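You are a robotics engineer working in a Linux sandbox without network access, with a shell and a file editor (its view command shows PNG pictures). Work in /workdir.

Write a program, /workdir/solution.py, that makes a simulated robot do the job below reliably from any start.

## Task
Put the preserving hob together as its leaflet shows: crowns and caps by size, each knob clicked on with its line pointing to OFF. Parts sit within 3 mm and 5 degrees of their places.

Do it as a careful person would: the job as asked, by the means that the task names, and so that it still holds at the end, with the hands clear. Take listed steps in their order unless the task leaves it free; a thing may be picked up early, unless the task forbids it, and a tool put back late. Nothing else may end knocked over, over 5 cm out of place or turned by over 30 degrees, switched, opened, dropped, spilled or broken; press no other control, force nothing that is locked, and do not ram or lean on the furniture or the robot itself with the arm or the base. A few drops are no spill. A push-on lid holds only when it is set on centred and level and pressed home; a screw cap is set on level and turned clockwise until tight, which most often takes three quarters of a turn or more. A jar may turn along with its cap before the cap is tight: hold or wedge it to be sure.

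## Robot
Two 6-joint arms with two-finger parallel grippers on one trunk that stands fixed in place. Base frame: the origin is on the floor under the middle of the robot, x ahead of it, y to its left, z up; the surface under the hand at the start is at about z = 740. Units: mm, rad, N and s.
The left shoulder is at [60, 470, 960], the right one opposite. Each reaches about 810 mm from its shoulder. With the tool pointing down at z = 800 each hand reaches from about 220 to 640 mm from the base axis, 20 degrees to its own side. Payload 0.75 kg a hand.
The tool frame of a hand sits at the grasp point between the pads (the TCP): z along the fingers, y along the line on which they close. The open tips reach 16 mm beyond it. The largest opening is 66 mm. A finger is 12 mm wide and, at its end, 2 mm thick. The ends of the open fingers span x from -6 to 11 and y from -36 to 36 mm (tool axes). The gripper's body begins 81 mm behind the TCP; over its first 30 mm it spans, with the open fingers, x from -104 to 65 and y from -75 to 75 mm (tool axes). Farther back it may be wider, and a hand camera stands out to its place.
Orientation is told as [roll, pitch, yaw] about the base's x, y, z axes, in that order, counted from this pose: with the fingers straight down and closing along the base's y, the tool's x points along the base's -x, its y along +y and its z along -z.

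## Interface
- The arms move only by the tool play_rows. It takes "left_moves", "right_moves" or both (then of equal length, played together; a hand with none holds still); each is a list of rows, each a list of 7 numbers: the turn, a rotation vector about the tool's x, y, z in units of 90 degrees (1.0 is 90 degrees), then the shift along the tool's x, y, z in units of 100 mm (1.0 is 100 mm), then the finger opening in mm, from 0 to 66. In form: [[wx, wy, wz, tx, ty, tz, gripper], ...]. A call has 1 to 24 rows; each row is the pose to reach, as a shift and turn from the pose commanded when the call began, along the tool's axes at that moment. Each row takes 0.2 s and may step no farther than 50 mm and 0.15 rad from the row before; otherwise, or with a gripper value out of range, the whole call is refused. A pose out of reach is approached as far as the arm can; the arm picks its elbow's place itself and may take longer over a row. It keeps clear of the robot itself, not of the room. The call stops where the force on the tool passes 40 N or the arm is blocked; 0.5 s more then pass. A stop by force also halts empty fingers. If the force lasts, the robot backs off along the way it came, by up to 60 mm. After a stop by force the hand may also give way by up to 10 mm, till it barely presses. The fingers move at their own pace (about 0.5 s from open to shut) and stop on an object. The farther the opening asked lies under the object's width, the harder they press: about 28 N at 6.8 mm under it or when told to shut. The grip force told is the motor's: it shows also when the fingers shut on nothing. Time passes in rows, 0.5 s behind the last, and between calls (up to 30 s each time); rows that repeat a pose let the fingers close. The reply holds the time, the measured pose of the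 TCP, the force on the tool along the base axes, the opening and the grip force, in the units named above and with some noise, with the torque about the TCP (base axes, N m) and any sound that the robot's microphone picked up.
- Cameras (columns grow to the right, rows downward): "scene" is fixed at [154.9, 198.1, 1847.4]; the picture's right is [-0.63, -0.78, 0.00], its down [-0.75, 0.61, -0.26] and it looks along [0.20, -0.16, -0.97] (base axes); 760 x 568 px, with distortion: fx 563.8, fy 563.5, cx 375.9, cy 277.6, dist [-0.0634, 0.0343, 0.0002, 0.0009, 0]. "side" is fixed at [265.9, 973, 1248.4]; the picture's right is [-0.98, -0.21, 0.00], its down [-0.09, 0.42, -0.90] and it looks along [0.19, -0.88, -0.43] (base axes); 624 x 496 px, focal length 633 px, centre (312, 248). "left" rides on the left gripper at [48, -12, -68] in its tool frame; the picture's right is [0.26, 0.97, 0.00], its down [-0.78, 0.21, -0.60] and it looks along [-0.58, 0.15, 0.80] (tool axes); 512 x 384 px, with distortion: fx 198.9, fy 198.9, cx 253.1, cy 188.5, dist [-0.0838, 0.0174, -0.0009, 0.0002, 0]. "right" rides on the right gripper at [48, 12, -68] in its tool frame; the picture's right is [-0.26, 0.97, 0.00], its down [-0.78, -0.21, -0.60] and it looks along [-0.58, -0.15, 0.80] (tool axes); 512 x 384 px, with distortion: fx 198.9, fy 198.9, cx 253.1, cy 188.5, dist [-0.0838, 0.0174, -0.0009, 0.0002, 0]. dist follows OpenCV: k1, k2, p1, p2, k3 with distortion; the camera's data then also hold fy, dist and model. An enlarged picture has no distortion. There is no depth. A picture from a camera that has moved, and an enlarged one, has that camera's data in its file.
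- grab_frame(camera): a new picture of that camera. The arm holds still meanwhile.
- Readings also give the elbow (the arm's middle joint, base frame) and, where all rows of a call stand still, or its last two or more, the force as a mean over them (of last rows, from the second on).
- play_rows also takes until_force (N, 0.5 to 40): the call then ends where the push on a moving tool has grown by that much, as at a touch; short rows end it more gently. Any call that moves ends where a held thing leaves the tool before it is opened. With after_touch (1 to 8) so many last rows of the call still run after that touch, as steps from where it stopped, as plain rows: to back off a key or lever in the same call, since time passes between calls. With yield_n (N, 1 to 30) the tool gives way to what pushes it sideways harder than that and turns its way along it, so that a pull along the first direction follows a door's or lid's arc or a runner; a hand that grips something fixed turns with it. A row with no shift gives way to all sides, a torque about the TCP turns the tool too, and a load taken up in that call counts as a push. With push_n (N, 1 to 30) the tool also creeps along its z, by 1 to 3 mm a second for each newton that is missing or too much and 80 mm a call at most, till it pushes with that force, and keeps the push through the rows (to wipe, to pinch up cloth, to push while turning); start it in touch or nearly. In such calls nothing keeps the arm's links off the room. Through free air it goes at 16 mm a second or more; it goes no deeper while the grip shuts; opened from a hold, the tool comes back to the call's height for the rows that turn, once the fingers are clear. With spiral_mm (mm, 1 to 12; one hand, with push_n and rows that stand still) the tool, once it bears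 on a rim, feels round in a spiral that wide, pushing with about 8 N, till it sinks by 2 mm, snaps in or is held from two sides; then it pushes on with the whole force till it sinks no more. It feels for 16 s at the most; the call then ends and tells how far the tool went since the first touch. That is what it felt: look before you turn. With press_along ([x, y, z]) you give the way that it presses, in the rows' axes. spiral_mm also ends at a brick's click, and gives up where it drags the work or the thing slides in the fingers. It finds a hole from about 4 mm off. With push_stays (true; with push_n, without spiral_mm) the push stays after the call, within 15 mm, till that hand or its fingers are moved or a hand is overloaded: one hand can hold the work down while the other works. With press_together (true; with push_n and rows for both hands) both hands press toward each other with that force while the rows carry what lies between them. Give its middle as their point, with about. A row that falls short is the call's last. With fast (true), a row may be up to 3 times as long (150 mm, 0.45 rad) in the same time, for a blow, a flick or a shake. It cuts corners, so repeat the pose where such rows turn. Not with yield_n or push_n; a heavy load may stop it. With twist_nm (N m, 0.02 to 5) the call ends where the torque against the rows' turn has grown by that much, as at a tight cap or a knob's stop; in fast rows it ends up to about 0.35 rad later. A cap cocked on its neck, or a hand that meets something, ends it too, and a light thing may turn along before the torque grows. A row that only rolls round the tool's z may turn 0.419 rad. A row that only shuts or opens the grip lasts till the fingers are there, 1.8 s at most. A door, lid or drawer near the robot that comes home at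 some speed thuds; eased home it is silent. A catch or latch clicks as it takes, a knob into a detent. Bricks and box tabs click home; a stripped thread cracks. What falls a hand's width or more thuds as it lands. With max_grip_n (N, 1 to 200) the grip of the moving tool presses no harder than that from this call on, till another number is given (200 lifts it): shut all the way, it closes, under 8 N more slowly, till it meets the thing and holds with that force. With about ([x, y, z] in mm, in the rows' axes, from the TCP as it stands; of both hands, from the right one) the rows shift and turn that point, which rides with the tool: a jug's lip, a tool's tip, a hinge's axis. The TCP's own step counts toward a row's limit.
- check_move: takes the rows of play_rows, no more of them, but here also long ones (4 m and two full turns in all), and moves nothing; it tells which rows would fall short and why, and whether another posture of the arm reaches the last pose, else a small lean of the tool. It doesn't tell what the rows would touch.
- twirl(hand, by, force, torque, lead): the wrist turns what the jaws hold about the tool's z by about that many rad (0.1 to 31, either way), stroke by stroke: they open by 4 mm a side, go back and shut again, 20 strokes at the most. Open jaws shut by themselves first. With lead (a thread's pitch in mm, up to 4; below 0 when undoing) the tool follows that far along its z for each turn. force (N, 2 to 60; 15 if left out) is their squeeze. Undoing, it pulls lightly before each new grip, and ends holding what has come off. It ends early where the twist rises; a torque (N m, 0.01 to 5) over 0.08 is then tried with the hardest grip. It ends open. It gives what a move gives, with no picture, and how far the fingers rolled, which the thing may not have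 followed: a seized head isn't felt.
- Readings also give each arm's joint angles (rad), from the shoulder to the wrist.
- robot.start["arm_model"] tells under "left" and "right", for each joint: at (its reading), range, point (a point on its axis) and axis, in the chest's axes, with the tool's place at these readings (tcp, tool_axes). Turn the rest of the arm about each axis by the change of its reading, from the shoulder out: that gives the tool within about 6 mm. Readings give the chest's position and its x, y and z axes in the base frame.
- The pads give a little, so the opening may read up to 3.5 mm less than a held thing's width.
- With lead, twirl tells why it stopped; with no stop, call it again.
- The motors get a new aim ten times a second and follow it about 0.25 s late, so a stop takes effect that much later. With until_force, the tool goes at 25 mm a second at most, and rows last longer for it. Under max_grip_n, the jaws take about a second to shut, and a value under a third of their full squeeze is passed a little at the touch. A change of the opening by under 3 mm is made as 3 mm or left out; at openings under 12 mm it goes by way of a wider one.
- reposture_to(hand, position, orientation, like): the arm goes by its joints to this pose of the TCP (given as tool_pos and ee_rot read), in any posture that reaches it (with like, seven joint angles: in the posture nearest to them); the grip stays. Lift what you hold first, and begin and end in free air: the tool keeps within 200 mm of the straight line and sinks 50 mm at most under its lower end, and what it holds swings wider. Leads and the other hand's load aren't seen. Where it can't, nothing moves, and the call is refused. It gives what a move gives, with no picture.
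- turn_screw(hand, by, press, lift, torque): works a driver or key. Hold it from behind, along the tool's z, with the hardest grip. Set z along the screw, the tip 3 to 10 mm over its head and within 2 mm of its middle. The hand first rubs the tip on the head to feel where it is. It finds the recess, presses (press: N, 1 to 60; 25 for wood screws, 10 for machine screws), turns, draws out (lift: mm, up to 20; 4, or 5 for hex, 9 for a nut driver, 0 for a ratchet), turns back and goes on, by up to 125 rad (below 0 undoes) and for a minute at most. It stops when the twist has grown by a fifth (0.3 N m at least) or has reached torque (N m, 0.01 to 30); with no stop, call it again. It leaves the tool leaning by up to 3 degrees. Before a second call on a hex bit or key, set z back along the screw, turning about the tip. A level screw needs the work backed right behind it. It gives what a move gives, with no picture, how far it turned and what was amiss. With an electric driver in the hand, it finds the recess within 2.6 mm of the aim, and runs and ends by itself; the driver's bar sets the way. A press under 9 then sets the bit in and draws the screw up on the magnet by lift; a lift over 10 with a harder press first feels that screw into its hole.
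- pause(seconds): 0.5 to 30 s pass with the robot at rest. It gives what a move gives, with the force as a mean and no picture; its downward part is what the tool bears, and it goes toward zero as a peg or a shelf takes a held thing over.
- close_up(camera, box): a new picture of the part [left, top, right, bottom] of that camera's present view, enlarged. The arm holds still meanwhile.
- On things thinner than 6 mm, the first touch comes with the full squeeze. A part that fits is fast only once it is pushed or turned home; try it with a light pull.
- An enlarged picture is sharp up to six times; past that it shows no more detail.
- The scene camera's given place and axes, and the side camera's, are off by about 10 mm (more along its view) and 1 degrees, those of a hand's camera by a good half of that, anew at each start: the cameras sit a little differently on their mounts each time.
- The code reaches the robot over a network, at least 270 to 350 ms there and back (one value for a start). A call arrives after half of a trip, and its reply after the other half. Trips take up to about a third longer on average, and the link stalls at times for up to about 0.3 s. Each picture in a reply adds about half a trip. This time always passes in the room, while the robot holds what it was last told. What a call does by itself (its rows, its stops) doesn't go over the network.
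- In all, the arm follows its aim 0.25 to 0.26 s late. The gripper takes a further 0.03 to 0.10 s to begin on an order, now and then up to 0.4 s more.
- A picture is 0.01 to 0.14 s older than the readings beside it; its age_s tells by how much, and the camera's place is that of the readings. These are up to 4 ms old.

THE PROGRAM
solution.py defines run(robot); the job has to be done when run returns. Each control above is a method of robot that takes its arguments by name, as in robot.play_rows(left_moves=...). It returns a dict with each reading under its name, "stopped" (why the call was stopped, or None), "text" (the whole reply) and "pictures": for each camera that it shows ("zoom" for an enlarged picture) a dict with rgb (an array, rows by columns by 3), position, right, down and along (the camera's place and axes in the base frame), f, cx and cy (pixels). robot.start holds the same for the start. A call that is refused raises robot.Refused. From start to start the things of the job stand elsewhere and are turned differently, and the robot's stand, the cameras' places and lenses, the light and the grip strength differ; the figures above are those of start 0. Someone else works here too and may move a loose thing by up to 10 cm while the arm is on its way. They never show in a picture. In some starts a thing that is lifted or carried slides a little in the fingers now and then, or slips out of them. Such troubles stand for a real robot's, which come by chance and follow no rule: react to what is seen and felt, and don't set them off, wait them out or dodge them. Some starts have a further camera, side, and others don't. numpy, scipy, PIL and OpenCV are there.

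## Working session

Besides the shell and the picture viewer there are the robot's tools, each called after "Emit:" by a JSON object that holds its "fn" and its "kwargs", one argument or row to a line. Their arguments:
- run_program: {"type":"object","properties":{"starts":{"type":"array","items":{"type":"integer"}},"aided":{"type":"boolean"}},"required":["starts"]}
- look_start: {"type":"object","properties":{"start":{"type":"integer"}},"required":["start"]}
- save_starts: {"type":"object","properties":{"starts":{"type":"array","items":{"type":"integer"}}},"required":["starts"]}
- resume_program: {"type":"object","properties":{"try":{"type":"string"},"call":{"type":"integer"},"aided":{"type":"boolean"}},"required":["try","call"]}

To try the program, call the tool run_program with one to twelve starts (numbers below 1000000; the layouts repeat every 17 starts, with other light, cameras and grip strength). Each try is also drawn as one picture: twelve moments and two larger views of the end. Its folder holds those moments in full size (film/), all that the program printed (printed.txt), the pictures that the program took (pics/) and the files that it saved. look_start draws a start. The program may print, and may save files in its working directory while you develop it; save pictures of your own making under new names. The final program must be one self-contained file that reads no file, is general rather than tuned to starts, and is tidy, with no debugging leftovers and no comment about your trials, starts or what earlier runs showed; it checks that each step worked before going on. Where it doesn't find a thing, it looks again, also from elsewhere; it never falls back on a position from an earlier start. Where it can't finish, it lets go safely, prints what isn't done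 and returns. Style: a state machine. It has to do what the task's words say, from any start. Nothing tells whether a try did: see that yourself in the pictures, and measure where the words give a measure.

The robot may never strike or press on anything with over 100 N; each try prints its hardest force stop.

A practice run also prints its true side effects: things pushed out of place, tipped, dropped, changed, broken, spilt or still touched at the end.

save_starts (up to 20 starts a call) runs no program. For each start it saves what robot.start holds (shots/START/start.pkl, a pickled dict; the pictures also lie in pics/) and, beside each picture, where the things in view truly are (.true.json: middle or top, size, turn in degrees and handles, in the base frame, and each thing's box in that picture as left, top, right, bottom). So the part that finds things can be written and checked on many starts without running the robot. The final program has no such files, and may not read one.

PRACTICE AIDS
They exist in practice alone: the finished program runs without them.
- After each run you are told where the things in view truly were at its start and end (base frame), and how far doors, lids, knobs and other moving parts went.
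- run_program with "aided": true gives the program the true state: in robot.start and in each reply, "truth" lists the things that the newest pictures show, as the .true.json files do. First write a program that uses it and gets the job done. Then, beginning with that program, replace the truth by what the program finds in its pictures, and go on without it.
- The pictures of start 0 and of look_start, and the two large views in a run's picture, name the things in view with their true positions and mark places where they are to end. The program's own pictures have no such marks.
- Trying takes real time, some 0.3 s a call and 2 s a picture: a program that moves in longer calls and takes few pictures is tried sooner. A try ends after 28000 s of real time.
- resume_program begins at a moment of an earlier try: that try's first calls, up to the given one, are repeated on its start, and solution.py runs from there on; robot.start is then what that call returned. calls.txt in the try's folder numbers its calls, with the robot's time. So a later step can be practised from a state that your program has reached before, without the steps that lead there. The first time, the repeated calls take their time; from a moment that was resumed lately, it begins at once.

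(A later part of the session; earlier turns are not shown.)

Emit:
{"fn": "run_program", "kwargs": {
  "starts": [100,101,102,103,104,105,106,107,108,109,110,111]
}}

```text
start 100: the program ran to its end; ended at 1234 s after 858 calls; force stops 0; side effects: none; picture: runs/020_start100/film.png
truly, at the start (base frame, mm): mixer tube middle [390.0, 1.0, 761.0], turned -92.0 degrees; large burner crown middle [549.0, -278.0, 752.0], turned -69.0 degrees; large burner cap middle [338.0, -338.0, 748.0], turned -104.0 degrees; pan support middle [598.0, 305.0, 766.0], turned -172.0 degrees; mixer tube middle [387.0, -208.0, 761.0], turned -9.0 degrees; small burner crown middle [712.0, -345.0, 752.0], turned -74.0 degrees; small burner cap middle [431.0, -357.0, 748.0], turned -85.0 degrees; pan support middle [443.0, 295.0, 766.0], turned 164.0 degrees; mixer tube middle [412.0, 57.0, 761.0], turned 103.0 degrees; medium burner crown middle [448.0, -282.0, 752.0], turned -54.0 degrees; medium burner cap middle [506.0, -389.0, 748.0], turned -75.0 degrees; pan support middle [655.0, 446.0, 766.0], turned -91.0 degrees; hob knob middle [323.0, -7.0, 753.0], turned -90.0 degrees; hob knob middle [413.0, -57.0, 753.0], turned -115.0 degrees; hob knob middle [416.0, -146.0, 753.0], turned 106.0 degrees; preserving hob middle [553.0, 0.0, 773.0], turned -90.0 degrees
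truly, at the end (base frame, mm): mixer tube middle [584.0, 135.0, 783.0], turned -67.0 degrees; large burner crown middle [584.0, 136.0, 800.0], turned -25.0 degrees; large burner cap middle [584.0, 135.0, 815.0], turned 90.0 degrees; pan support middle [584.0, 11.0, 808.0], turned -90.0 degrees; mixer tube middle [583.0, 10.0, 783.0], turned -99.0 degrees; small burner crown middle [583.0, 11.0, 800.0], turned -75.0 degrees; small burner cap middle [583.0, 11.0, 815.0], turned -161.0 degrees; pan support middle [583.0, -116.0, 808.0], turned 0.0 degrees; mixer tube middle [584.0, -115.0, 783.0], turned 70.0 degrees; medium burner crown middle [584.0, -114.0, 800.0], turned 4.0 degrees; medium burner cap middle [584.0, -114.0, 815.0], turned -120.0 degrees; pan support middle [583.0, 135.0, 808.0], turned -90.0 degrees; hob knob middle [487.0, 135.0, 796.0], turned -90.0 degrees; hob knob middle [487.0, -115.0, 796.0], turned -90.0 degrees; hob knob middle [487.0, 10.0, 796.0], turned -89.0 degrees

start 101: the program ran to its end; ended at 1165 s after 799 calls; force stops 0; side effects: none; picture: runs/020_start101/film.png
truly, at the start (base frame, mm): mixer tube middle [330.0, 111.0, 761.0], turned -70.0 degrees; large burner crown middle [574.0, -323.0, 752.0], turned -74.0 degrees; large burner cap middle [287.0, -292.0, 748.0], turned 168.0 degrees; pan support middle [519.0, 254.0, 766.0], turned -88.0 degrees; mixer tube middle [280.0, 108.0, 761.0], turned -46.0 degrees; small burner crown middle [569.0, -440.0, 752.0], turned 110.0 degrees; small burner cap middle [298.0, -377.0, 748.0], turned 154.0 degrees; pan support middle [362.0, 278.0, 766.0], turned -46.0 degrees; mixer tube middle [370.0, -160.0, 761.0], turned 89.0 degrees; medium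 burner crown middle [491.0, -306.0, 752.0], turned -85.0 degrees; medium burner cap middle [410.0, -435.0, 748.0], turned -42.0 degrees; pan support middle [560.0, 396.0, 766.0], turned 105.0 degrees; hob knob middle [333.0, -63.0, 753.0], turned -153.0 degrees; hob knob middle [305.0, -163.0, 753.0], turned 151.0 degrees; hob knob middle [379.0, -305.0, 753.0], turned 65.0 degrees; preserving hob middle [503.0, -50.0, 773.0], turned -90.0 degrees
truly, at the end (base frame, mm): mixer tube middle [534.0, 86.0, 783.0], turned -130.0 degrees; large burner crown middle [534.0, 85.0, 800.0], turned -75.0 degrees; large burner cap middle [534.0, 84.0, 815.0], turned 168.0 degrees; pan support middle [533.0, -164.0, 808.0], turned 90.0 degrees; mixer tube middle [533.0, -40.0, 783.0], turned -67.0 degrees; small burner crown middle [534.0, -39.0, 800.0], turned -175.0 degrees; small burner cap middle [534.0, -39.0, 815.0], turned 79.0 degrees; pan support middle [534.0, -41.0, 808.0], turned 0.0 degrees; mixer tube middle [534.0, -164.0, 783.0], turned 124.0 degrees; medium burner crown middle [533.0, -165.0, 800.0], turned -89.0 degrees; medium burner cap middle [534.0, -164.0, 815.0], turned 18.0 degrees; pan support middle [534.0, 84.0, 808.0], turned 90.0 degrees; hob knob middle [437.0, 85.0, 796.0], turned -89.0 degrees; hob knob middle [437.0, -40.0, 796.0], turned -91.0 degrees; hob knob middle [437.0, -165.0, 796.0], turned -90.0 degrees

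start 102: the program ran to its end; ended at 1374 s after 967 calls; force stops 0; side effects: none; picture: runs/020_start102/film.png
truly, at the start (base frame, mm): mixer tube middle [354.0, 93.0, 761.0], turned -93.0 degrees; large burner crown middle [607.0, -226.0, 752.0], turned -26.0 degrees; large burner cap middle [375.0, -239.0, 748.0], turned -92.0 degrees; pan support middle [539.0, 342.0, 766.0], turned -94.0 degrees; mixer tube middle [347.0, 160.0, 761.0], turned -84.0 degrees; small burner crown middle [556.0, -306.0, 752.0], turned -87.0 degrees; small burner cap middle [334.0, -342.0, 748.0], turned 78.0 degrees; pan support middle [380.0, 414.0, 766.0], turned -4.0 degrees; mixer tube middle [345.0, -28.0, 761.0], turned -121.0 degrees; medium burner crown middle [490.0, -205.0, 752.0], turned -66.0 degrees; medium burner cap middle [424.0, -341.0, 748.0], turned -59.0 degrees; pan support middle [634.0, 488.0, 766.0], turned 180.0 degrees; hob knob middle [301.0, 47.0, 753.0], turned 97.0 degrees; hob knob middle [342.0, -110.0, 753.0], turned -32.0 degrees; hob knob middle [277.0, -225.0, 753.0], turned 122.0 degrees; preserving hob middle [503.0, 50.0, 773.0], turned -90.0 degrees
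truly, at the end (base frame, mm): mixer tube middle [534.0, 60.0, 783.0], turned -138.0 degrees; large burner crown middle [533.0, 185.0, 800.0], turned 63.0 degrees; large burner cap middle [533.0, 184.0, 815.0], turned -33.0 degrees; pan support middle [533.0, 184.0, 808.0], turned -90.0 degrees; mixer tube middle [533.0, 185.0, 783.0], turned -67.0 degrees; small burner crown middle [533.0, 60.0, 800.0], turned -59.0 degrees; small burner cap middle [533.0, 61.0, 815.0], turned -147.0 degrees; pan support middle [533.0, -64.0, 808.0], turned -180.0 degrees; mixer tube middle [534.0, -65.0, 783.0], turned -113.0 degrees; medium burner crown middle [534.0, -64.0, 800.0], turned -36.0 degrees; medium burner cap middle [534.0, -64.0, 815.0], turned 46.0 degrees; pan support middle [534.0, 59.0, 808.0], turned 180.0 degrees; hob knob middle [437.0, 185.0, 796.0], turned -90.0 degrees; hob knob middle [437.0, -65.0, 796.0], turned -89.0 degrees; hob knob middle [437.0, 60.0, 796.0], turned -89.0 degrees

start 103: the program ran to its end; ended at 1251 s after 884 calls; force stops 0; side effects: none; picture: runs/020_start103/film.png
truly, at the start (base frame, mm): mixer tube middle [372.0, 155.0, 761.0], turned -121.0 degrees; large burner crown middle [694.0, -256.0, 752.0], turned -86.0 degrees; large burner cap middle [329.0, -253.0, 748.0], turned 130.0 degrees; pan support middle [642.0, 443.0, 766.0], turned -36.0 degrees; mixer tube middle [317.0, 341.0, 761.0], turned 180.0 degrees; small burner crown middle [608.0, -322.0, 752.0], turned 12.0 degrees; small burner cap middle [344.0, -340.0, 748.0], turned 109.0 degrees; pan support middle [421.0, 287.0, 766.0], turned -86.0 degrees; mixer tube middle [635.0, 326.0, 761.0], turned -124.0 degrees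; medium burner crown middle [475.0, -275.0, 752.0], turned -102.0 degrees; medium burner cap middle [419.0, -370.0, 748.0], turned -172.0 degrees; pan support middle [361.0, 438.0, 766.0], turned -19.0 degrees; hob knob middle [347.0, 1.0, 753.0], turned -157.0 degrees; hob knob middle [359.0, -64.0, 753.0], turned -8.0 degrees; hob knob middle [275.0, -72.0, 753.0], turned 35.0 degrees; preserving hob middle [503.0, 0.0, 773.0], turned -90.0 degrees
truly, at the end (base frame, mm): mixer tube middle [534.0, -115.0, 783.0], turned 173.0 degrees; large burner crown middle [533.0, 134.0, 800.0], turned -88.0 degrees; large burner cap middle [532.0, 134.0, 815.0], turned 129.0 degrees; pan support middle [533.0, 134.0, 808.0], turned 0.0 degrees; mixer tube middle [533.0, 10.0, 783.0], turned 67.0 degrees; small burner crown middle [533.0, 11.0, 800.0], turned 86.0 degrees; small burner cap middle [534.0, 11.0, 815.0], turned -42.0 degrees; pan support middle [534.0, 9.0, 808.0], turned 180.0 degrees; mixer tube middle [533.0, 135.0, 783.0], turned -157.0 degrees; medium burner crown middle [534.0, -115.0, 800.0], turned -73.0 degrees; medium burner cap middle [534.0, -115.0, 815.0], turned -53.0 degrees; pan support middle [534.0, -115.0, 808.0], turned 180.0 degrees; hob knob middle [437.0, 135.0, 796.0], turned -90.0 degrees; hob knob middle [437.0, -115.0, 796.0], turned -90.0 degrees; hob knob middle [437.0, 10.0, 796.0], turned -90.0 degrees

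start 104: the program ran to its end; ended at 1461 s after 981 calls; force stops 0; side effects: none; picture: runs/020_start104/film.png
truly, at the start (base frame, mm): mixer tube middle [396.0, 51.0, 761.0], turned -138.0 degrees; large burner crown middle [612.0, -253.0, 752.0], turned -85.0 degrees; large burner cap middle [385.0, -221.0, 748.0], turned 110.0 degrees; pan support middle [579.0, 290.0, 766.0], turned -77.0 degrees; mixer tube middle [390.0, 124.0, 761.0], turned -143.0 degrees; small burner crown middle [689.0, -322.0, 752.0], turned -59.0 degrees; small burner cap middle [357.0, -327.0, 748.0], turned -113.0 degrees; pan support middle [355.0, 232.0, 766.0], turned -94.0 degrees; mixer tube middle [337.0, 384.0, 761.0], turned 120.0 degrees; medium burner crown middle [475.0, -260.0, 752.0], turned 65.0 degrees; medium burner cap middle [499.0, -377.0, 748.0], turned -90.0 degrees; pan support middle [466.0, 455.0, 766.0], turned -87.0 degrees; hob knob middle [355.0, -29.0, 753.0], turned -95.0 degrees; hob knob middle [414.0, -92.0, 753.0], turned 100.0 degrees; hob knob middle [350.0, -111.0, 753.0], turned 89.0 degrees; preserving hob middle [553.0, 0.0, 773.0], turned -90.0 degrees
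truly, at the end (base frame, mm): mixer tube middle [584.0, 135.0, 783.0], turned -106.0 degrees; large burner crown middle [584.0, 135.0, 800.0], turned -12.0 degrees; large burner cap middle [584.0, 135.0, 815.0], turned -114.0 degrees; pan support middle [584.0, 134.0, 808.0], turned -90.0 degrees; mixer tube middle [584.0, -115.0, 783.0], turned 172.0 degrees; small burner crown middle [584.0, 10.0, 800.0], turned 17.0 degrees; small burner cap middle [584.0, 11.0, 815.0], turned 22.0 degrees; pan support middle [584.0, -115.0, 808.0], turned 90.0 degrees; mixer tube middle [583.0, 11.0, 783.0], turned 123.0 degrees; medium burner crown middle [583.0, -114.0, 800.0], turned 110.0 degrees; medium burner cap middle [584.0, -114.0, 815.0], turned -134.0 degrees; pan support middle [584.0, 10.0, 808.0], turned 0.0 degrees; hob knob middle [487.0, -115.0, 796.0], turned -90.0 degrees; hob knob middle [487.0, 135.0, 796.0], turned -90.0 degrees; hob knob middle [487.0, 10.0, 796.0], turned -91.0 degrees

start 105: the program ran to its end; ended at 1568 s after 1064 calls; force stops 0; side effects: none; picture: runs/020_start105/film.png
truly, at the start (base frame, mm): mixer tube middle [333.0, 519.0, 761.0], turned 13.0 degrees; large burner crown middle [700.0, -250.0, 752.0], turned -170.0 degrees; large burner cap middle [375.0, -223.0, 748.0], turned -97.0 degrees; pan support middle [656.0, 494.0, 766.0], turned 141.0 degrees; mixer tube middle [460.0, 297.0, 761.0], turned 148.0 degrees; small burner crown middle [643.0, -329.0, 752.0], turned 7.0 degrees; small burner cap middle [397.0, -343.0, 748.0], turned -35.0 degrees; pan support middle [360.0, 198.0, 766.0], turned 90.0 degrees; mixer tube middle [559.0, 292.0, 761.0], turned 166.0 degrees; medium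 burner crown middle [504.0, -235.0, 752.0], turned 134.0 degrees; medium burner cap middle [599.0, -259.0, 748.0], turned -169.0 degrees; pan support middle [473.0, 409.0, 766.0], turned 81.0 degrees; hob knob middle [364.0, 46.0, 753.0], turned -70.0 degrees; hob knob middle [386.0, -37.0, 753.0], turned 33.0 degrees; hob knob middle [410.0, -125.0, 753.0], turned 25.0 degrees; preserving hob middle [553.0, 50.0, 773.0], turned -90.0 degrees
truly, at the end (base frame, mm): mixer tube middle [583.0, 60.0, 783.0], turned 159.0 degrees; large burner crown middle [584.0, 185.0, 800.0], turned -166.0 degrees; large burner cap middle [583.0, 185.0, 815.0], turned -81.0 degrees; pan support middle [584.0, 184.0, 808.0], turned -180.0 degrees; mixer tube middle [583.0, -65.0, 783.0], turned 126.0 degrees; small burner crown middle [583.0, 61.0, 800.0], turned 80.0 degrees; small burner cap middle [584.0, 61.0, 815.0], turned -37.0 degrees; pan support middle [583.0, -64.0, 808.0], turned 0.0 degrees; mixer tube middle [583.0, 185.0, 783.0], turned -164.0 degrees; medium burner crown middle [584.0, -64.0, 800.0], turned 59.0 degrees; medium burner cap middle [584.0, -64.0, 815.0], turned 161.0 degrees; pan support middle [583.0, 59.0, 808.0], turned -180.0 degrees; hob knob middle [487.0, 185.0, 796.0], turned -91.0 degrees; hob knob middle [487.0, -65.0, 796.0], turned -90.0 degrees; hob knob middle [487.0, 60.0, 796.0], turned -91.0 degrees

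start 106: the program ran to its end; ended at 1241 s after 855 calls; force stops 0; side effects: none; picture: runs/020_start106/film.png
truly, at the start (base frame, mm): mixer tube middle [292.0, 237.0, 761.0], turned -68.0 degrees; large burner crown middle [643.0, -266.0, 752.0], turned -171.0 degrees; large burner cap middle [378.0, -267.0, 748.0], turned -83.0 degrees; pan support middle [674.0, 322.0, 766.0], turned 73.0 degrees; mixer tube middle [370.0, 278.0, 761.0], turned -166.0 degrees; small burner crown middle [547.0, -344.0, 752.0], turned -144.0 degrees; small burner cap middle [372.0, -384.0, 748.0], turned 58.0 degrees; pan support middle [516.0, 320.0, 766.0], turned 7.0 degrees; mixer tube middle [283.0, -240.0, 761.0], turned -108.0 degrees; medium burner crown middle [482.0, -251.0, 752.0], turned -104.0 degrees; medium burner cap middle [448.0, -372.0, 748.0], turned -2.0 degrees; pan support middle [361.0, 464.0, 766.0], turned -13.0 degrees; hob knob middle [361.0, 3.0, 753.0], turned -87.0 degrees; hob knob middle [317.0, -88.0, 753.0], turned 176.0 degrees; hob knob middle [308.0, -182.0, 753.0], turned -165.0 degrees; preserving hob middle [503.0, 0.0, 773.0], turned -90.0 degrees
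truly, at the end (base frame, mm): mixer tube middle [533.0, 10.0, 783.0], turned 22.0 degrees; large burner crown middle [533.0, 136.0, 800.0], turned -67.0 degrees; large burner cap middle [534.0, 136.0, 815.0], turned 69.0 degrees; pan support middle [534.0, 9.0, 808.0], turned 90.0 degrees; mixer tube middle [534.0, 135.0, 783.0], turned 122.0 degrees; small burner crown middle [534.0, 9.0, 800.0], turned -56.0 degrees; small burner cap middle [534.0, 9.0, 815.0], turned -77.0 degrees; pan support middle [533.0, 134.0, 808.0], turned 0.0 degrees; mixer tube middle [534.0, -114.0, 783.0], turned 132.0 degrees; medium burner crown middle [533.0, -115.0, 800.0], turned -120.0 degrees; medium burner cap middle [534.0, -114.0, 815.0], turned 74.0 degrees; pan support middle [534.0, -115.0, 808.0], turned 180.0 degrees; hob knob middle [437.0, -115.0, 796.0], turned -90.0 degrees; hob knob middle [437.0, 135.0, 796.0], turned -89.0 degrees; hob knob middle [437.0, 10.0, 796.0], turned -91.0 degrees

start 107: the program ran to its end; ended at 1428 s after 946 calls; force stops 0; side effects: none; picture: runs/020_start107/film.png
truly, at the start (base frame, mm): mixer tube middle [333.0, 336.0, 761.0], turned 47.0 degrees; large burner crown middle [654.0, -277.0, 752.0], turned 139.0 degrees; large burner cap middle [319.0, -223.0, 748.0], turned -89.0 degrees; pan support middle [675.0, 378.0, 766.0], turned 132.0 degrees; mixer tube middle [281.0, 206.0, 761.0], turned -4.0 degrees; small burner crown middle [516.0, -338.0, 752.0], turned -64.0 degrees; small burner cap middle [320.0, -316.0, 748.0], turned -127.0 degrees; pan support middle [461.0, 355.0, 766.0], turned -71.0 degrees; mixer tube middle [333.0, 292.0, 761.0], turned -178.0 degrees; medium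 burner crown middle [485.0, -261.0, 752.0], turned -83.0 degrees; medium burner cap middle [404.0, -316.0, 748.0], turned 146.0 degrees; pan support middle [382.0, 522.0, 766.0], turned 177.0 degrees; hob knob middle [342.0, 162.0, 753.0], turned 38.0 degrees; hob knob middle [334.0, 57.0, 753.0], turned -143.0 degrees; hob knob middle [352.0, -29.0, 753.0], turned 70.0 degrees; preserving hob middle [503.0, 50.0, 773.0], turned -90.0 degrees
truly, at the end (base frame, mm): mixer tube middle [533.0, -65.0, 783.0], turned -23.0 degrees; large burner crown middle [534.0, 185.0, 800.0], turned -103.0 degrees; large burner cap middle [534.0, 185.0, 815.0], turned -39.0 degrees; pan support middle [534.0, 61.0, 808.0], turned 180.0 degrees; mixer tube middle [534.0, 185.0, 783.0], turned 39.0 degrees; small burner crown middle [533.0, 60.0, 800.0], turned 0.0 degrees; small burner cap middle [534.0, 60.0, 815.0], turned -83.0 degrees; pan support middle [533.0, 184.0, 808.0], turned 0.0 degrees; mixer tube middle [532.0, 61.0, 783.0], turned 73.0 degrees; medium burner crown middle [534.0, -65.0, 800.0], turned -144.0 degrees; medium burner cap middle [534.0, -65.0, 815.0], turned 82.0 degrees; pan support middle [533.0, -64.0, 808.0], turned -90.0 degrees; hob knob middle [437.0, 60.0, 796.0], turned -90.0 degrees; hob knob middle [437.0, 185.0, 796.0], turned -90.0 degrees; hob knob middle [437.0, -65.0, 796.0], turned -91.0 degrees

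start 108: the program ran to its end; ended at 1307 s after 945 calls; force stops 0; side effects: none; picture: runs/020_start108/film.png
truly, at the start (base frame, mm): mixer tube middle [363.0, 146.0, 761.0], turned -53.0 degrees; large burner crown middle [575.0, -324.0, 752.0], turned -80.0 degrees; large burner cap middle [334.0, -305.0, 748.0], turned -24.0 degrees; pan support middle [695.0, 301.0, 766.0], turned -4.0 degrees; mixer tube middle [297.0, 220.0, 761.0], turned 163.0 degrees; small burner crown middle [646.0, -416.0, 752.0], turned 18.0 degrees; small burner cap middle [319.0, -421.0, 748.0], turned 165.0 degrees; pan support middle [328.0, 344.0, 766.0], turned -6.0 degrees; mixer tube middle [511.0, 256.0, 761.0], turned -54.0 degrees; medium burner crown middle [419.0, -346.0, 752.0], turned -78.0 degrees; medium burner cap middle [389.0, -421.0, 748.0], turned -91.0 degrees; pan support middle [493.0, 407.0, 766.0], turned -104.0 degrees; hob knob middle [352.0, -152.0, 753.0], turned -2.0 degrees; hob knob middle [325.0, -18.0, 753.0], turned 111.0 degrees; hob knob middle [327.0, -212.0, 753.0], turned 109.0 degrees; preserving hob middle [503.0, -50.0, 773.0], turned -90.0 degrees
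truly, at the end (base frame, mm): mixer tube middle [534.0, -164.0, 783.0], turned -113.0 degrees; large burner crown middle [534.0, 85.0, 800.0], turned -19.0 degrees; large burner cap middle [534.0, 85.0, 815.0], turned 23.0 degrees; pan support middle [534.0, -39.0, 808.0], turned -180.0 degrees; mixer tube middle [534.0, -39.0, 783.0], turned 157.0 degrees; small burner crown middle [533.0, -39.0, 800.0], turned 63.0 degrees; small burner cap middle [533.0, -39.0, 815.0], turned -59.0 degrees; pan support middle [533.0, -164.0, 808.0], turned -180.0 degrees; mixer tube middle [533.0, 86.0, 783.0], turned -37.0 degrees; medium burner crown middle [534.0, -165.0, 800.0], turned -18.0 degrees; medium burner cap middle [534.0, -164.0, 815.0], turned -15.0 degrees; pan support middle [534.0, 85.0, 808.0], turned -90.0 degrees; hob knob middle [437.0, -165.0, 796.0], turned -90.0 degrees; hob knob middle [437.0, 85.0, 796.0], turned -91.0 degrees; hob knob middle [437.0, -40.0, 796.0], turned -90.0 degrees

start 109: the program ran to its end; ended at 1335 s after 927 calls; force stops 0; side effects: none; picture: runs/020_start109/film.png
truly, at the start (base frame, mm): mixer tube middle [681.0, 168.0, 761.0], turned 96.0 degrees; large burner crown middle [608.0, -275.0, 752.0], turned -90.0 degrees; large burner cap middle [447.0, -251.0, 748.0], turned 178.0 degrees; pan support middle [749.0, 356.0, 766.0], turned 124.0 degrees; mixer tube middle [336.0, 21.0, 761.0], turned -2.0 degrees; small burner crown middle [758.0, -305.0, 752.0], turned 142.0 degrees; small burner cap middle [359.0, -311.0, 748.0], turned -77.0 degrees; pan support middle [461.0, 319.0, 766.0], turned -87.0 degrees; mixer tube middle [336.0, 258.0, 761.0], turned -111.0 degrees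; medium burner crown middle [526.0, -281.0, 752.0], turned -24.0 degrees; medium burner cap middle [519.0, -389.0, 748.0], turned -92.0 degrees; pan support middle [446.0, 451.0, 766.0], turned 4.0 degrees; hob knob middle [391.0, -14.0, 753.0], turned -11.0 degrees; hob knob middle [377.0, -93.0, 753.0], turned 60.0 degrees; hob knob middle [339.0, -201.0, 753.0], turned 109.0 degrees; preserving hob middle [553.0, 0.0, 773.0], turned -90.0 degrees
truly, at the end (base frame, mm): mixer tube middle [583.0, 10.0, 783.0], turned 66.0 degrees; large burner crown middle [583.0, 134.0, 800.0], turned -75.0 degrees; large burner cap middle [583.0, 134.0, 815.0], turned -122.0 degrees; pan support middle [583.0, 10.0, 808.0], turned 90.0 degrees; mixer tube middle [584.0, 135.0, 783.0], turned -8.0 degrees; small burner crown middle [583.0, 9.0, 800.0], turned 158.0 degrees; small burner cap middle [584.0, 10.0, 815.0], turned 57.0 degrees; pan support middle [584.0, 134.0, 808.0], turned 0.0 degrees; mixer tube middle [583.0, -115.0, 783.0], turned -157.0 degrees; medium burner crown middle [583.0, -114.0, 800.0], turned 20.0 degrees; medium burner cap middle [583.0, -114.0, 815.0], turned -18.0 degrees; pan support middle [584.0, -115.0, 808.0], turned 180.0 degrees; hob knob middle [487.0, -115.0, 796.0], turned -89.0 degrees; hob knob middle [487.0, 10.0, 796.0], turned -90.0 degrees; hob knob middle [487.0, 135.0, 796.0], turned -89.0 degrees

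start 110: the program ran to its end; ended at 1391 s after 950 calls; force stops 0; side effects: none; picture: runs/020_start110/film.png
truly, at the start (base frame, mm): mixer tube middle [356.0, 218.0, 761.0], turned 163.0 degrees; large burner crown middle [612.0, -171.0, 752.0], turned -82.0 degrees; large burner cap middle [351.0, -120.0, 748.0], turned 0.0 degrees; pan support middle [572.0, 385.0, 766.0], turned -89.0 degrees; mixer tube middle [348.0, 284.0, 761.0], turned -10.0 degrees; small burner crown middle [597.0, -270.0, 752.0], turned -74.0 degrees; small burner cap middle [331.0, -286.0, 748.0], turned -30.0 degrees; pan support middle [396.0, 402.0, 766.0], turned 90.0 degrees; mixer tube middle [296.0, 383.0, 761.0], turned -104.0 degrees; medium burner crown middle [489.0, -190.0, 752.0], turned 64.0 degrees; medium burner cap middle [422.0, -279.0, 748.0], turned -94.0 degrees; pan support middle [611.0, 532.0, 766.0], turned -90.0 degrees; hob knob middle [299.0, 107.0, 753.0], turned 72.0 degrees; hob knob middle [358.0, 32.0, 753.0], turned -141.0 degrees; hob knob middle [279.0, 42.0, 753.0], turned -131.0 degrees; preserving hob middle [503.0, 100.0, 773.0], turned -90.0 degrees
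truly, at the end (base frame, mm): mixer tube middle [533.0, 235.0, 783.0], turned 172.0 degrees; large burner crown middle [534.0, 235.0, 800.0], turned 39.0 degrees; large burner cap middle [534.0, 235.0, 815.0], turned 0.0 degrees; pan support middle [533.0, 235.0, 808.0], turned -90.0 degrees; mixer tube middle [533.0, 110.0, 783.0], turned -113.0 degrees; small burner crown middle [533.0, 110.0, 800.0], turned -12.0 degrees; small burner cap middle [534.0, 110.0, 815.0], turned 16.0 degrees; pan support middle [533.0, -16.0, 808.0], turned -90.0 degrees; mixer tube middle [533.0, -15.0, 783.0], turned 113.0 degrees; medium burner crown middle [534.0, -15.0, 800.0], turned 5.0 degrees; medium burner cap middle [534.0, -15.0, 815.0], turned -153.0 degrees; pan support middle [534.0, 110.0, 808.0], turned -90.0 degrees; hob knob middle [437.0, -15.0, 796.0], turned -90.0 degrees; hob knob middle [437.0, 235.0, 796.0], turned -89.0 degrees; hob knob middle [437.0, 110.0, 796.0], turned -90.0 degrees

start 111: the program ran to its end; ended at 1238 s after 865 calls; force stops 0; side effects: none; picture: runs/020_start111/film.png
truly, at the start (base frame, mm): mixer tube middle [517.0, 258.0, 761.0], turned -72.0 degrees; large burner crown middle [552.0, -300.0, 752.0], turned -6.0 degrees; large burner cap middle [375.0, -271.0, 748.0], turned 47.0 degrees; pan support middle [700.0, 348.0, 766.0], turned -91.0 degrees; mixer tube middle [591.0, 271.0, 761.0], turned 99.0 degrees; small burner crown middle [533.0, -387.0, 752.0], turned -91.0 degrees; small burner cap middle [297.0, -376.0, 748.0], turned -102.0 degrees; pan support middle [328.0, 320.0, 766.0], turned -79.0 degrees; mixer tube middle [324.0, 187.0, 761.0], turned 106.0 degrees; medium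 burner crown middle [472.0, -260.0, 752.0], turned 94.0 degrees; medium burner cap middle [463.0, -346.0, 748.0], turned -173.0 degrees; pan support middle [513.0, 414.0, 766.0], turned -64.0 degrees; hob knob middle [300.0, 52.0, 753.0], turned -53.0 degrees; hob knob middle [320.0, -51.0, 753.0], turned 75.0 degrees; hob knob middle [320.0, -150.0, 753.0], turned -126.0 degrees; preserving hob middle [503.0, 0.0, 773.0], turned -90.0 degrees
truly, at the end (base frame, mm): mixer tube middle [533.0, 10.0, 783.0], turned -41.0 degrees; large burner crown middle [534.0, 134.0, 800.0], turned -5.0 degrees; large burner cap middle [534.0, 135.0, 815.0], turned 63.0 degrees; pan support middle [534.0, 9.0, 808.0], turned -90.0 degrees; mixer tube middle [533.0, 135.0, 783.0], turned 84.0 degrees; small burner crown middle [533.0, 11.0, 800.0], turned -120.0 degrees; small burner cap middle [533.0, 11.0, 815.0], turned 94.0 degrees; pan support middle [534.0, -115.0, 808.0], turned -180.0 degrees; mixer tube middle [533.0, -115.0, 783.0], turned 83.0 degrees; medium burner crown middle [533.0, -116.0, 800.0], turned 50.0 degrees; medium burner cap middle [534.0, -116.0, 815.0], turned 142.0 degrees; pan support middle [533.0, 135.0, 808.0], turned -90.0 degrees; hob knob middle [437.0, -115.0, 796.0], turned -90.0 degrees; hob knob middle [437.0, 135.0, 796.0], turned -90.0 degrees; hob knob middle [437.0, 10.0, 796.0], turned -90.0 degrees
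```

```bash
cd /workdir/runs; ls 020_start100 | head; head -5 020_start100/calls.txt | cut -c1-250; for d in 020_start*; do echo "$d printed:$(wc -c < $d/printed.txt) left:$(grep -c -i 'left the tool' $d/calls.txt) stop:$(grep -c -i 'stopped' $d/calls.txt) thud:$(grep -c -i 'thud' $d/calls.txt) snap:$(grep -c -i 'snap' $d/calls.txt)"; done
```

```text
calls.txt
film
film.png
pics
printed.txt
solution.py
1 0.9 s reposture_to
2 4.9 s play_rows
3 5.9 s reposture_to
4 9.9 s play_rows
5 10.2 s grab_frame
020_start100 printed:0 left:0 stop:0 thud:0 snap:0
020_start101 printed:0 left:0 stop:0 thud:0 snap:0
020_start102 printed:0 left:0 stop:0 thud:0 snap:0
020_start103 printed:0 left:0 stop:0 thud:0 snap:0
020_start104 printed:0 left:0 stop:0 thud:0 snap:0
020_start105 printed:0 left:0 stop:0 thud:0 snap:0
020_start106 printed:0 left:0 stop:0 thud:0 snap:0
020_start107 printed:0 left:0 stop:0 thud:0 snap:0
020_start108 printed:0 left:0 stop:0 thud:0 snap:0
020_start109 printed:0 left:0 stop:0 thud:0 snap:0
020_start110 printed:0 left:0 stop:0 thud:0 snap:0
020_start111 printed:0 left:0 stop:0 thud:0 snap:0
```

View /workdir/runs/020_start105/film.png

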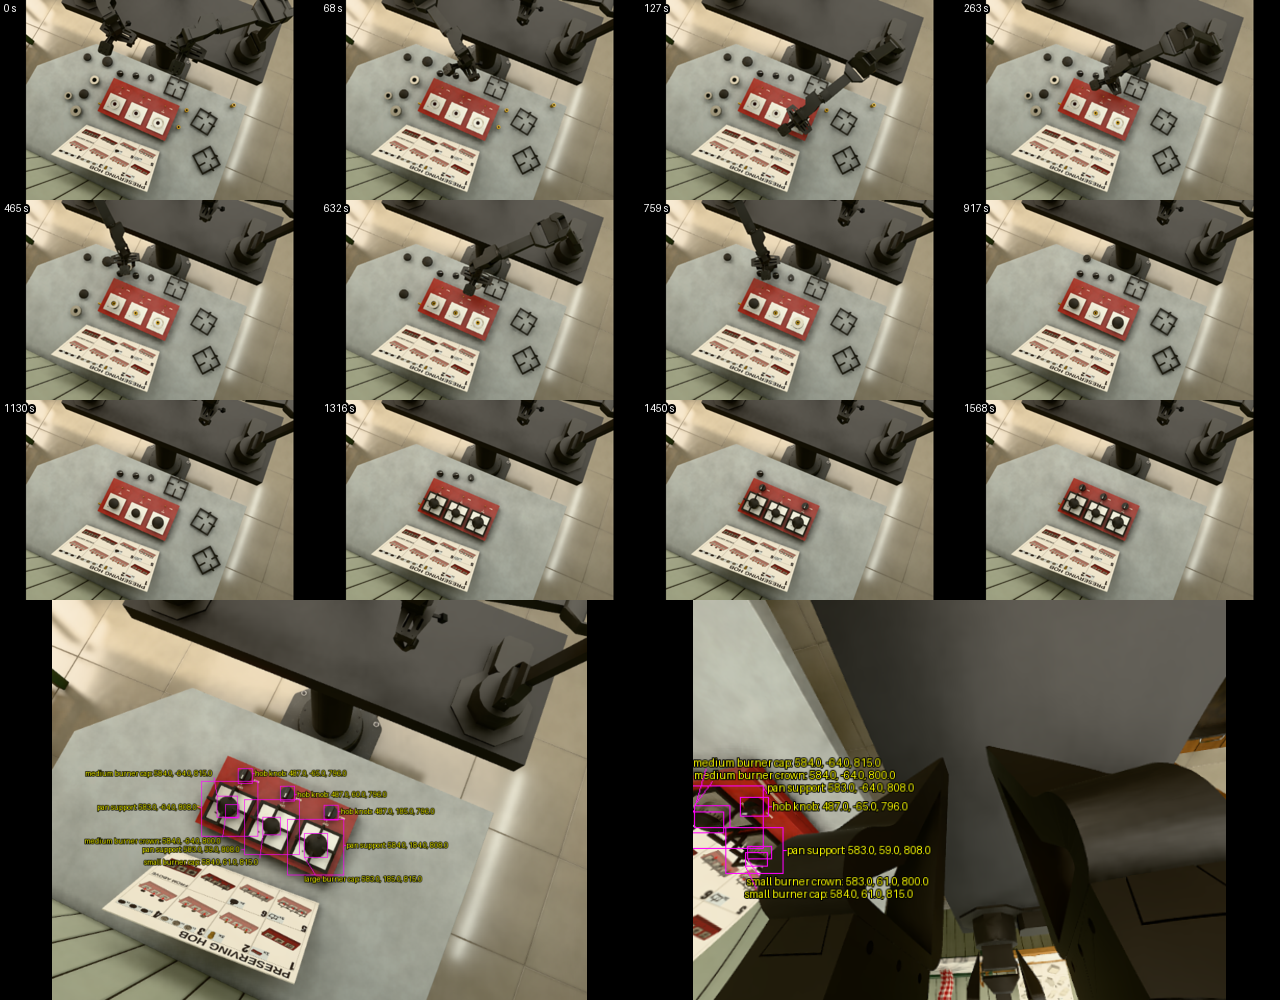

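```bash
cd /workdir/runs; for d in 020_start*; do echo "$d $(grep reposture $d/calls.txt | awk '$1>3{printf "%s ",$1}')"; done; ls 020_start105/pics | head -20; for d in 019_start*; do echo "$d sync: $(grep reposture $d/calls.txt | awk '$1>3{printf "%s ",$1}') | stops: $(grep STOP $d/log.txt | awk '{printf "%s ",$2}')"; done
```

```text
020_start100 471 
020_start101 544 
020_start102 
020_start103 109 356 
020_start104 159 288 460 731 
020_start105 607 641 754 
020_start106 162 477 544 
020_start107 199 372 468 516 595 
020_start108 
020_start109 450 617 
020_start110 606 
020_start111 
000_left.json
000_left.png
000_right.json
000_right.png
000_scene.json
000_scene.png
000_side.json
000_side.png
007_scene.json
007_scene.png
008_zoom.json
008_zoom.png
009_zoom.json
009_zoom.png
010_scene.json
010_scene.png
011_zoom.json
011_zoom.png
012_zoom.json
012_zoom.png
019_start66 sync: 153 205  | stops: 147 
019_start67 sync: 462 624  | stops: 459 
019_start68 sync: 555  | stops: 552 
019_start69 sync:  | stops: 
019_start70 sync: 311 539 1071  | stops: 1063 
019_start71 sync: 144 332 503  | stops: 
019_start72 sync:  | stops: 
019_start73 sync: 155  | stops: 152 
019_start74 sync:  | stops: 
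019_start75 sync: 372 546 568 584 1093  | stops: 543 581 1086 
```

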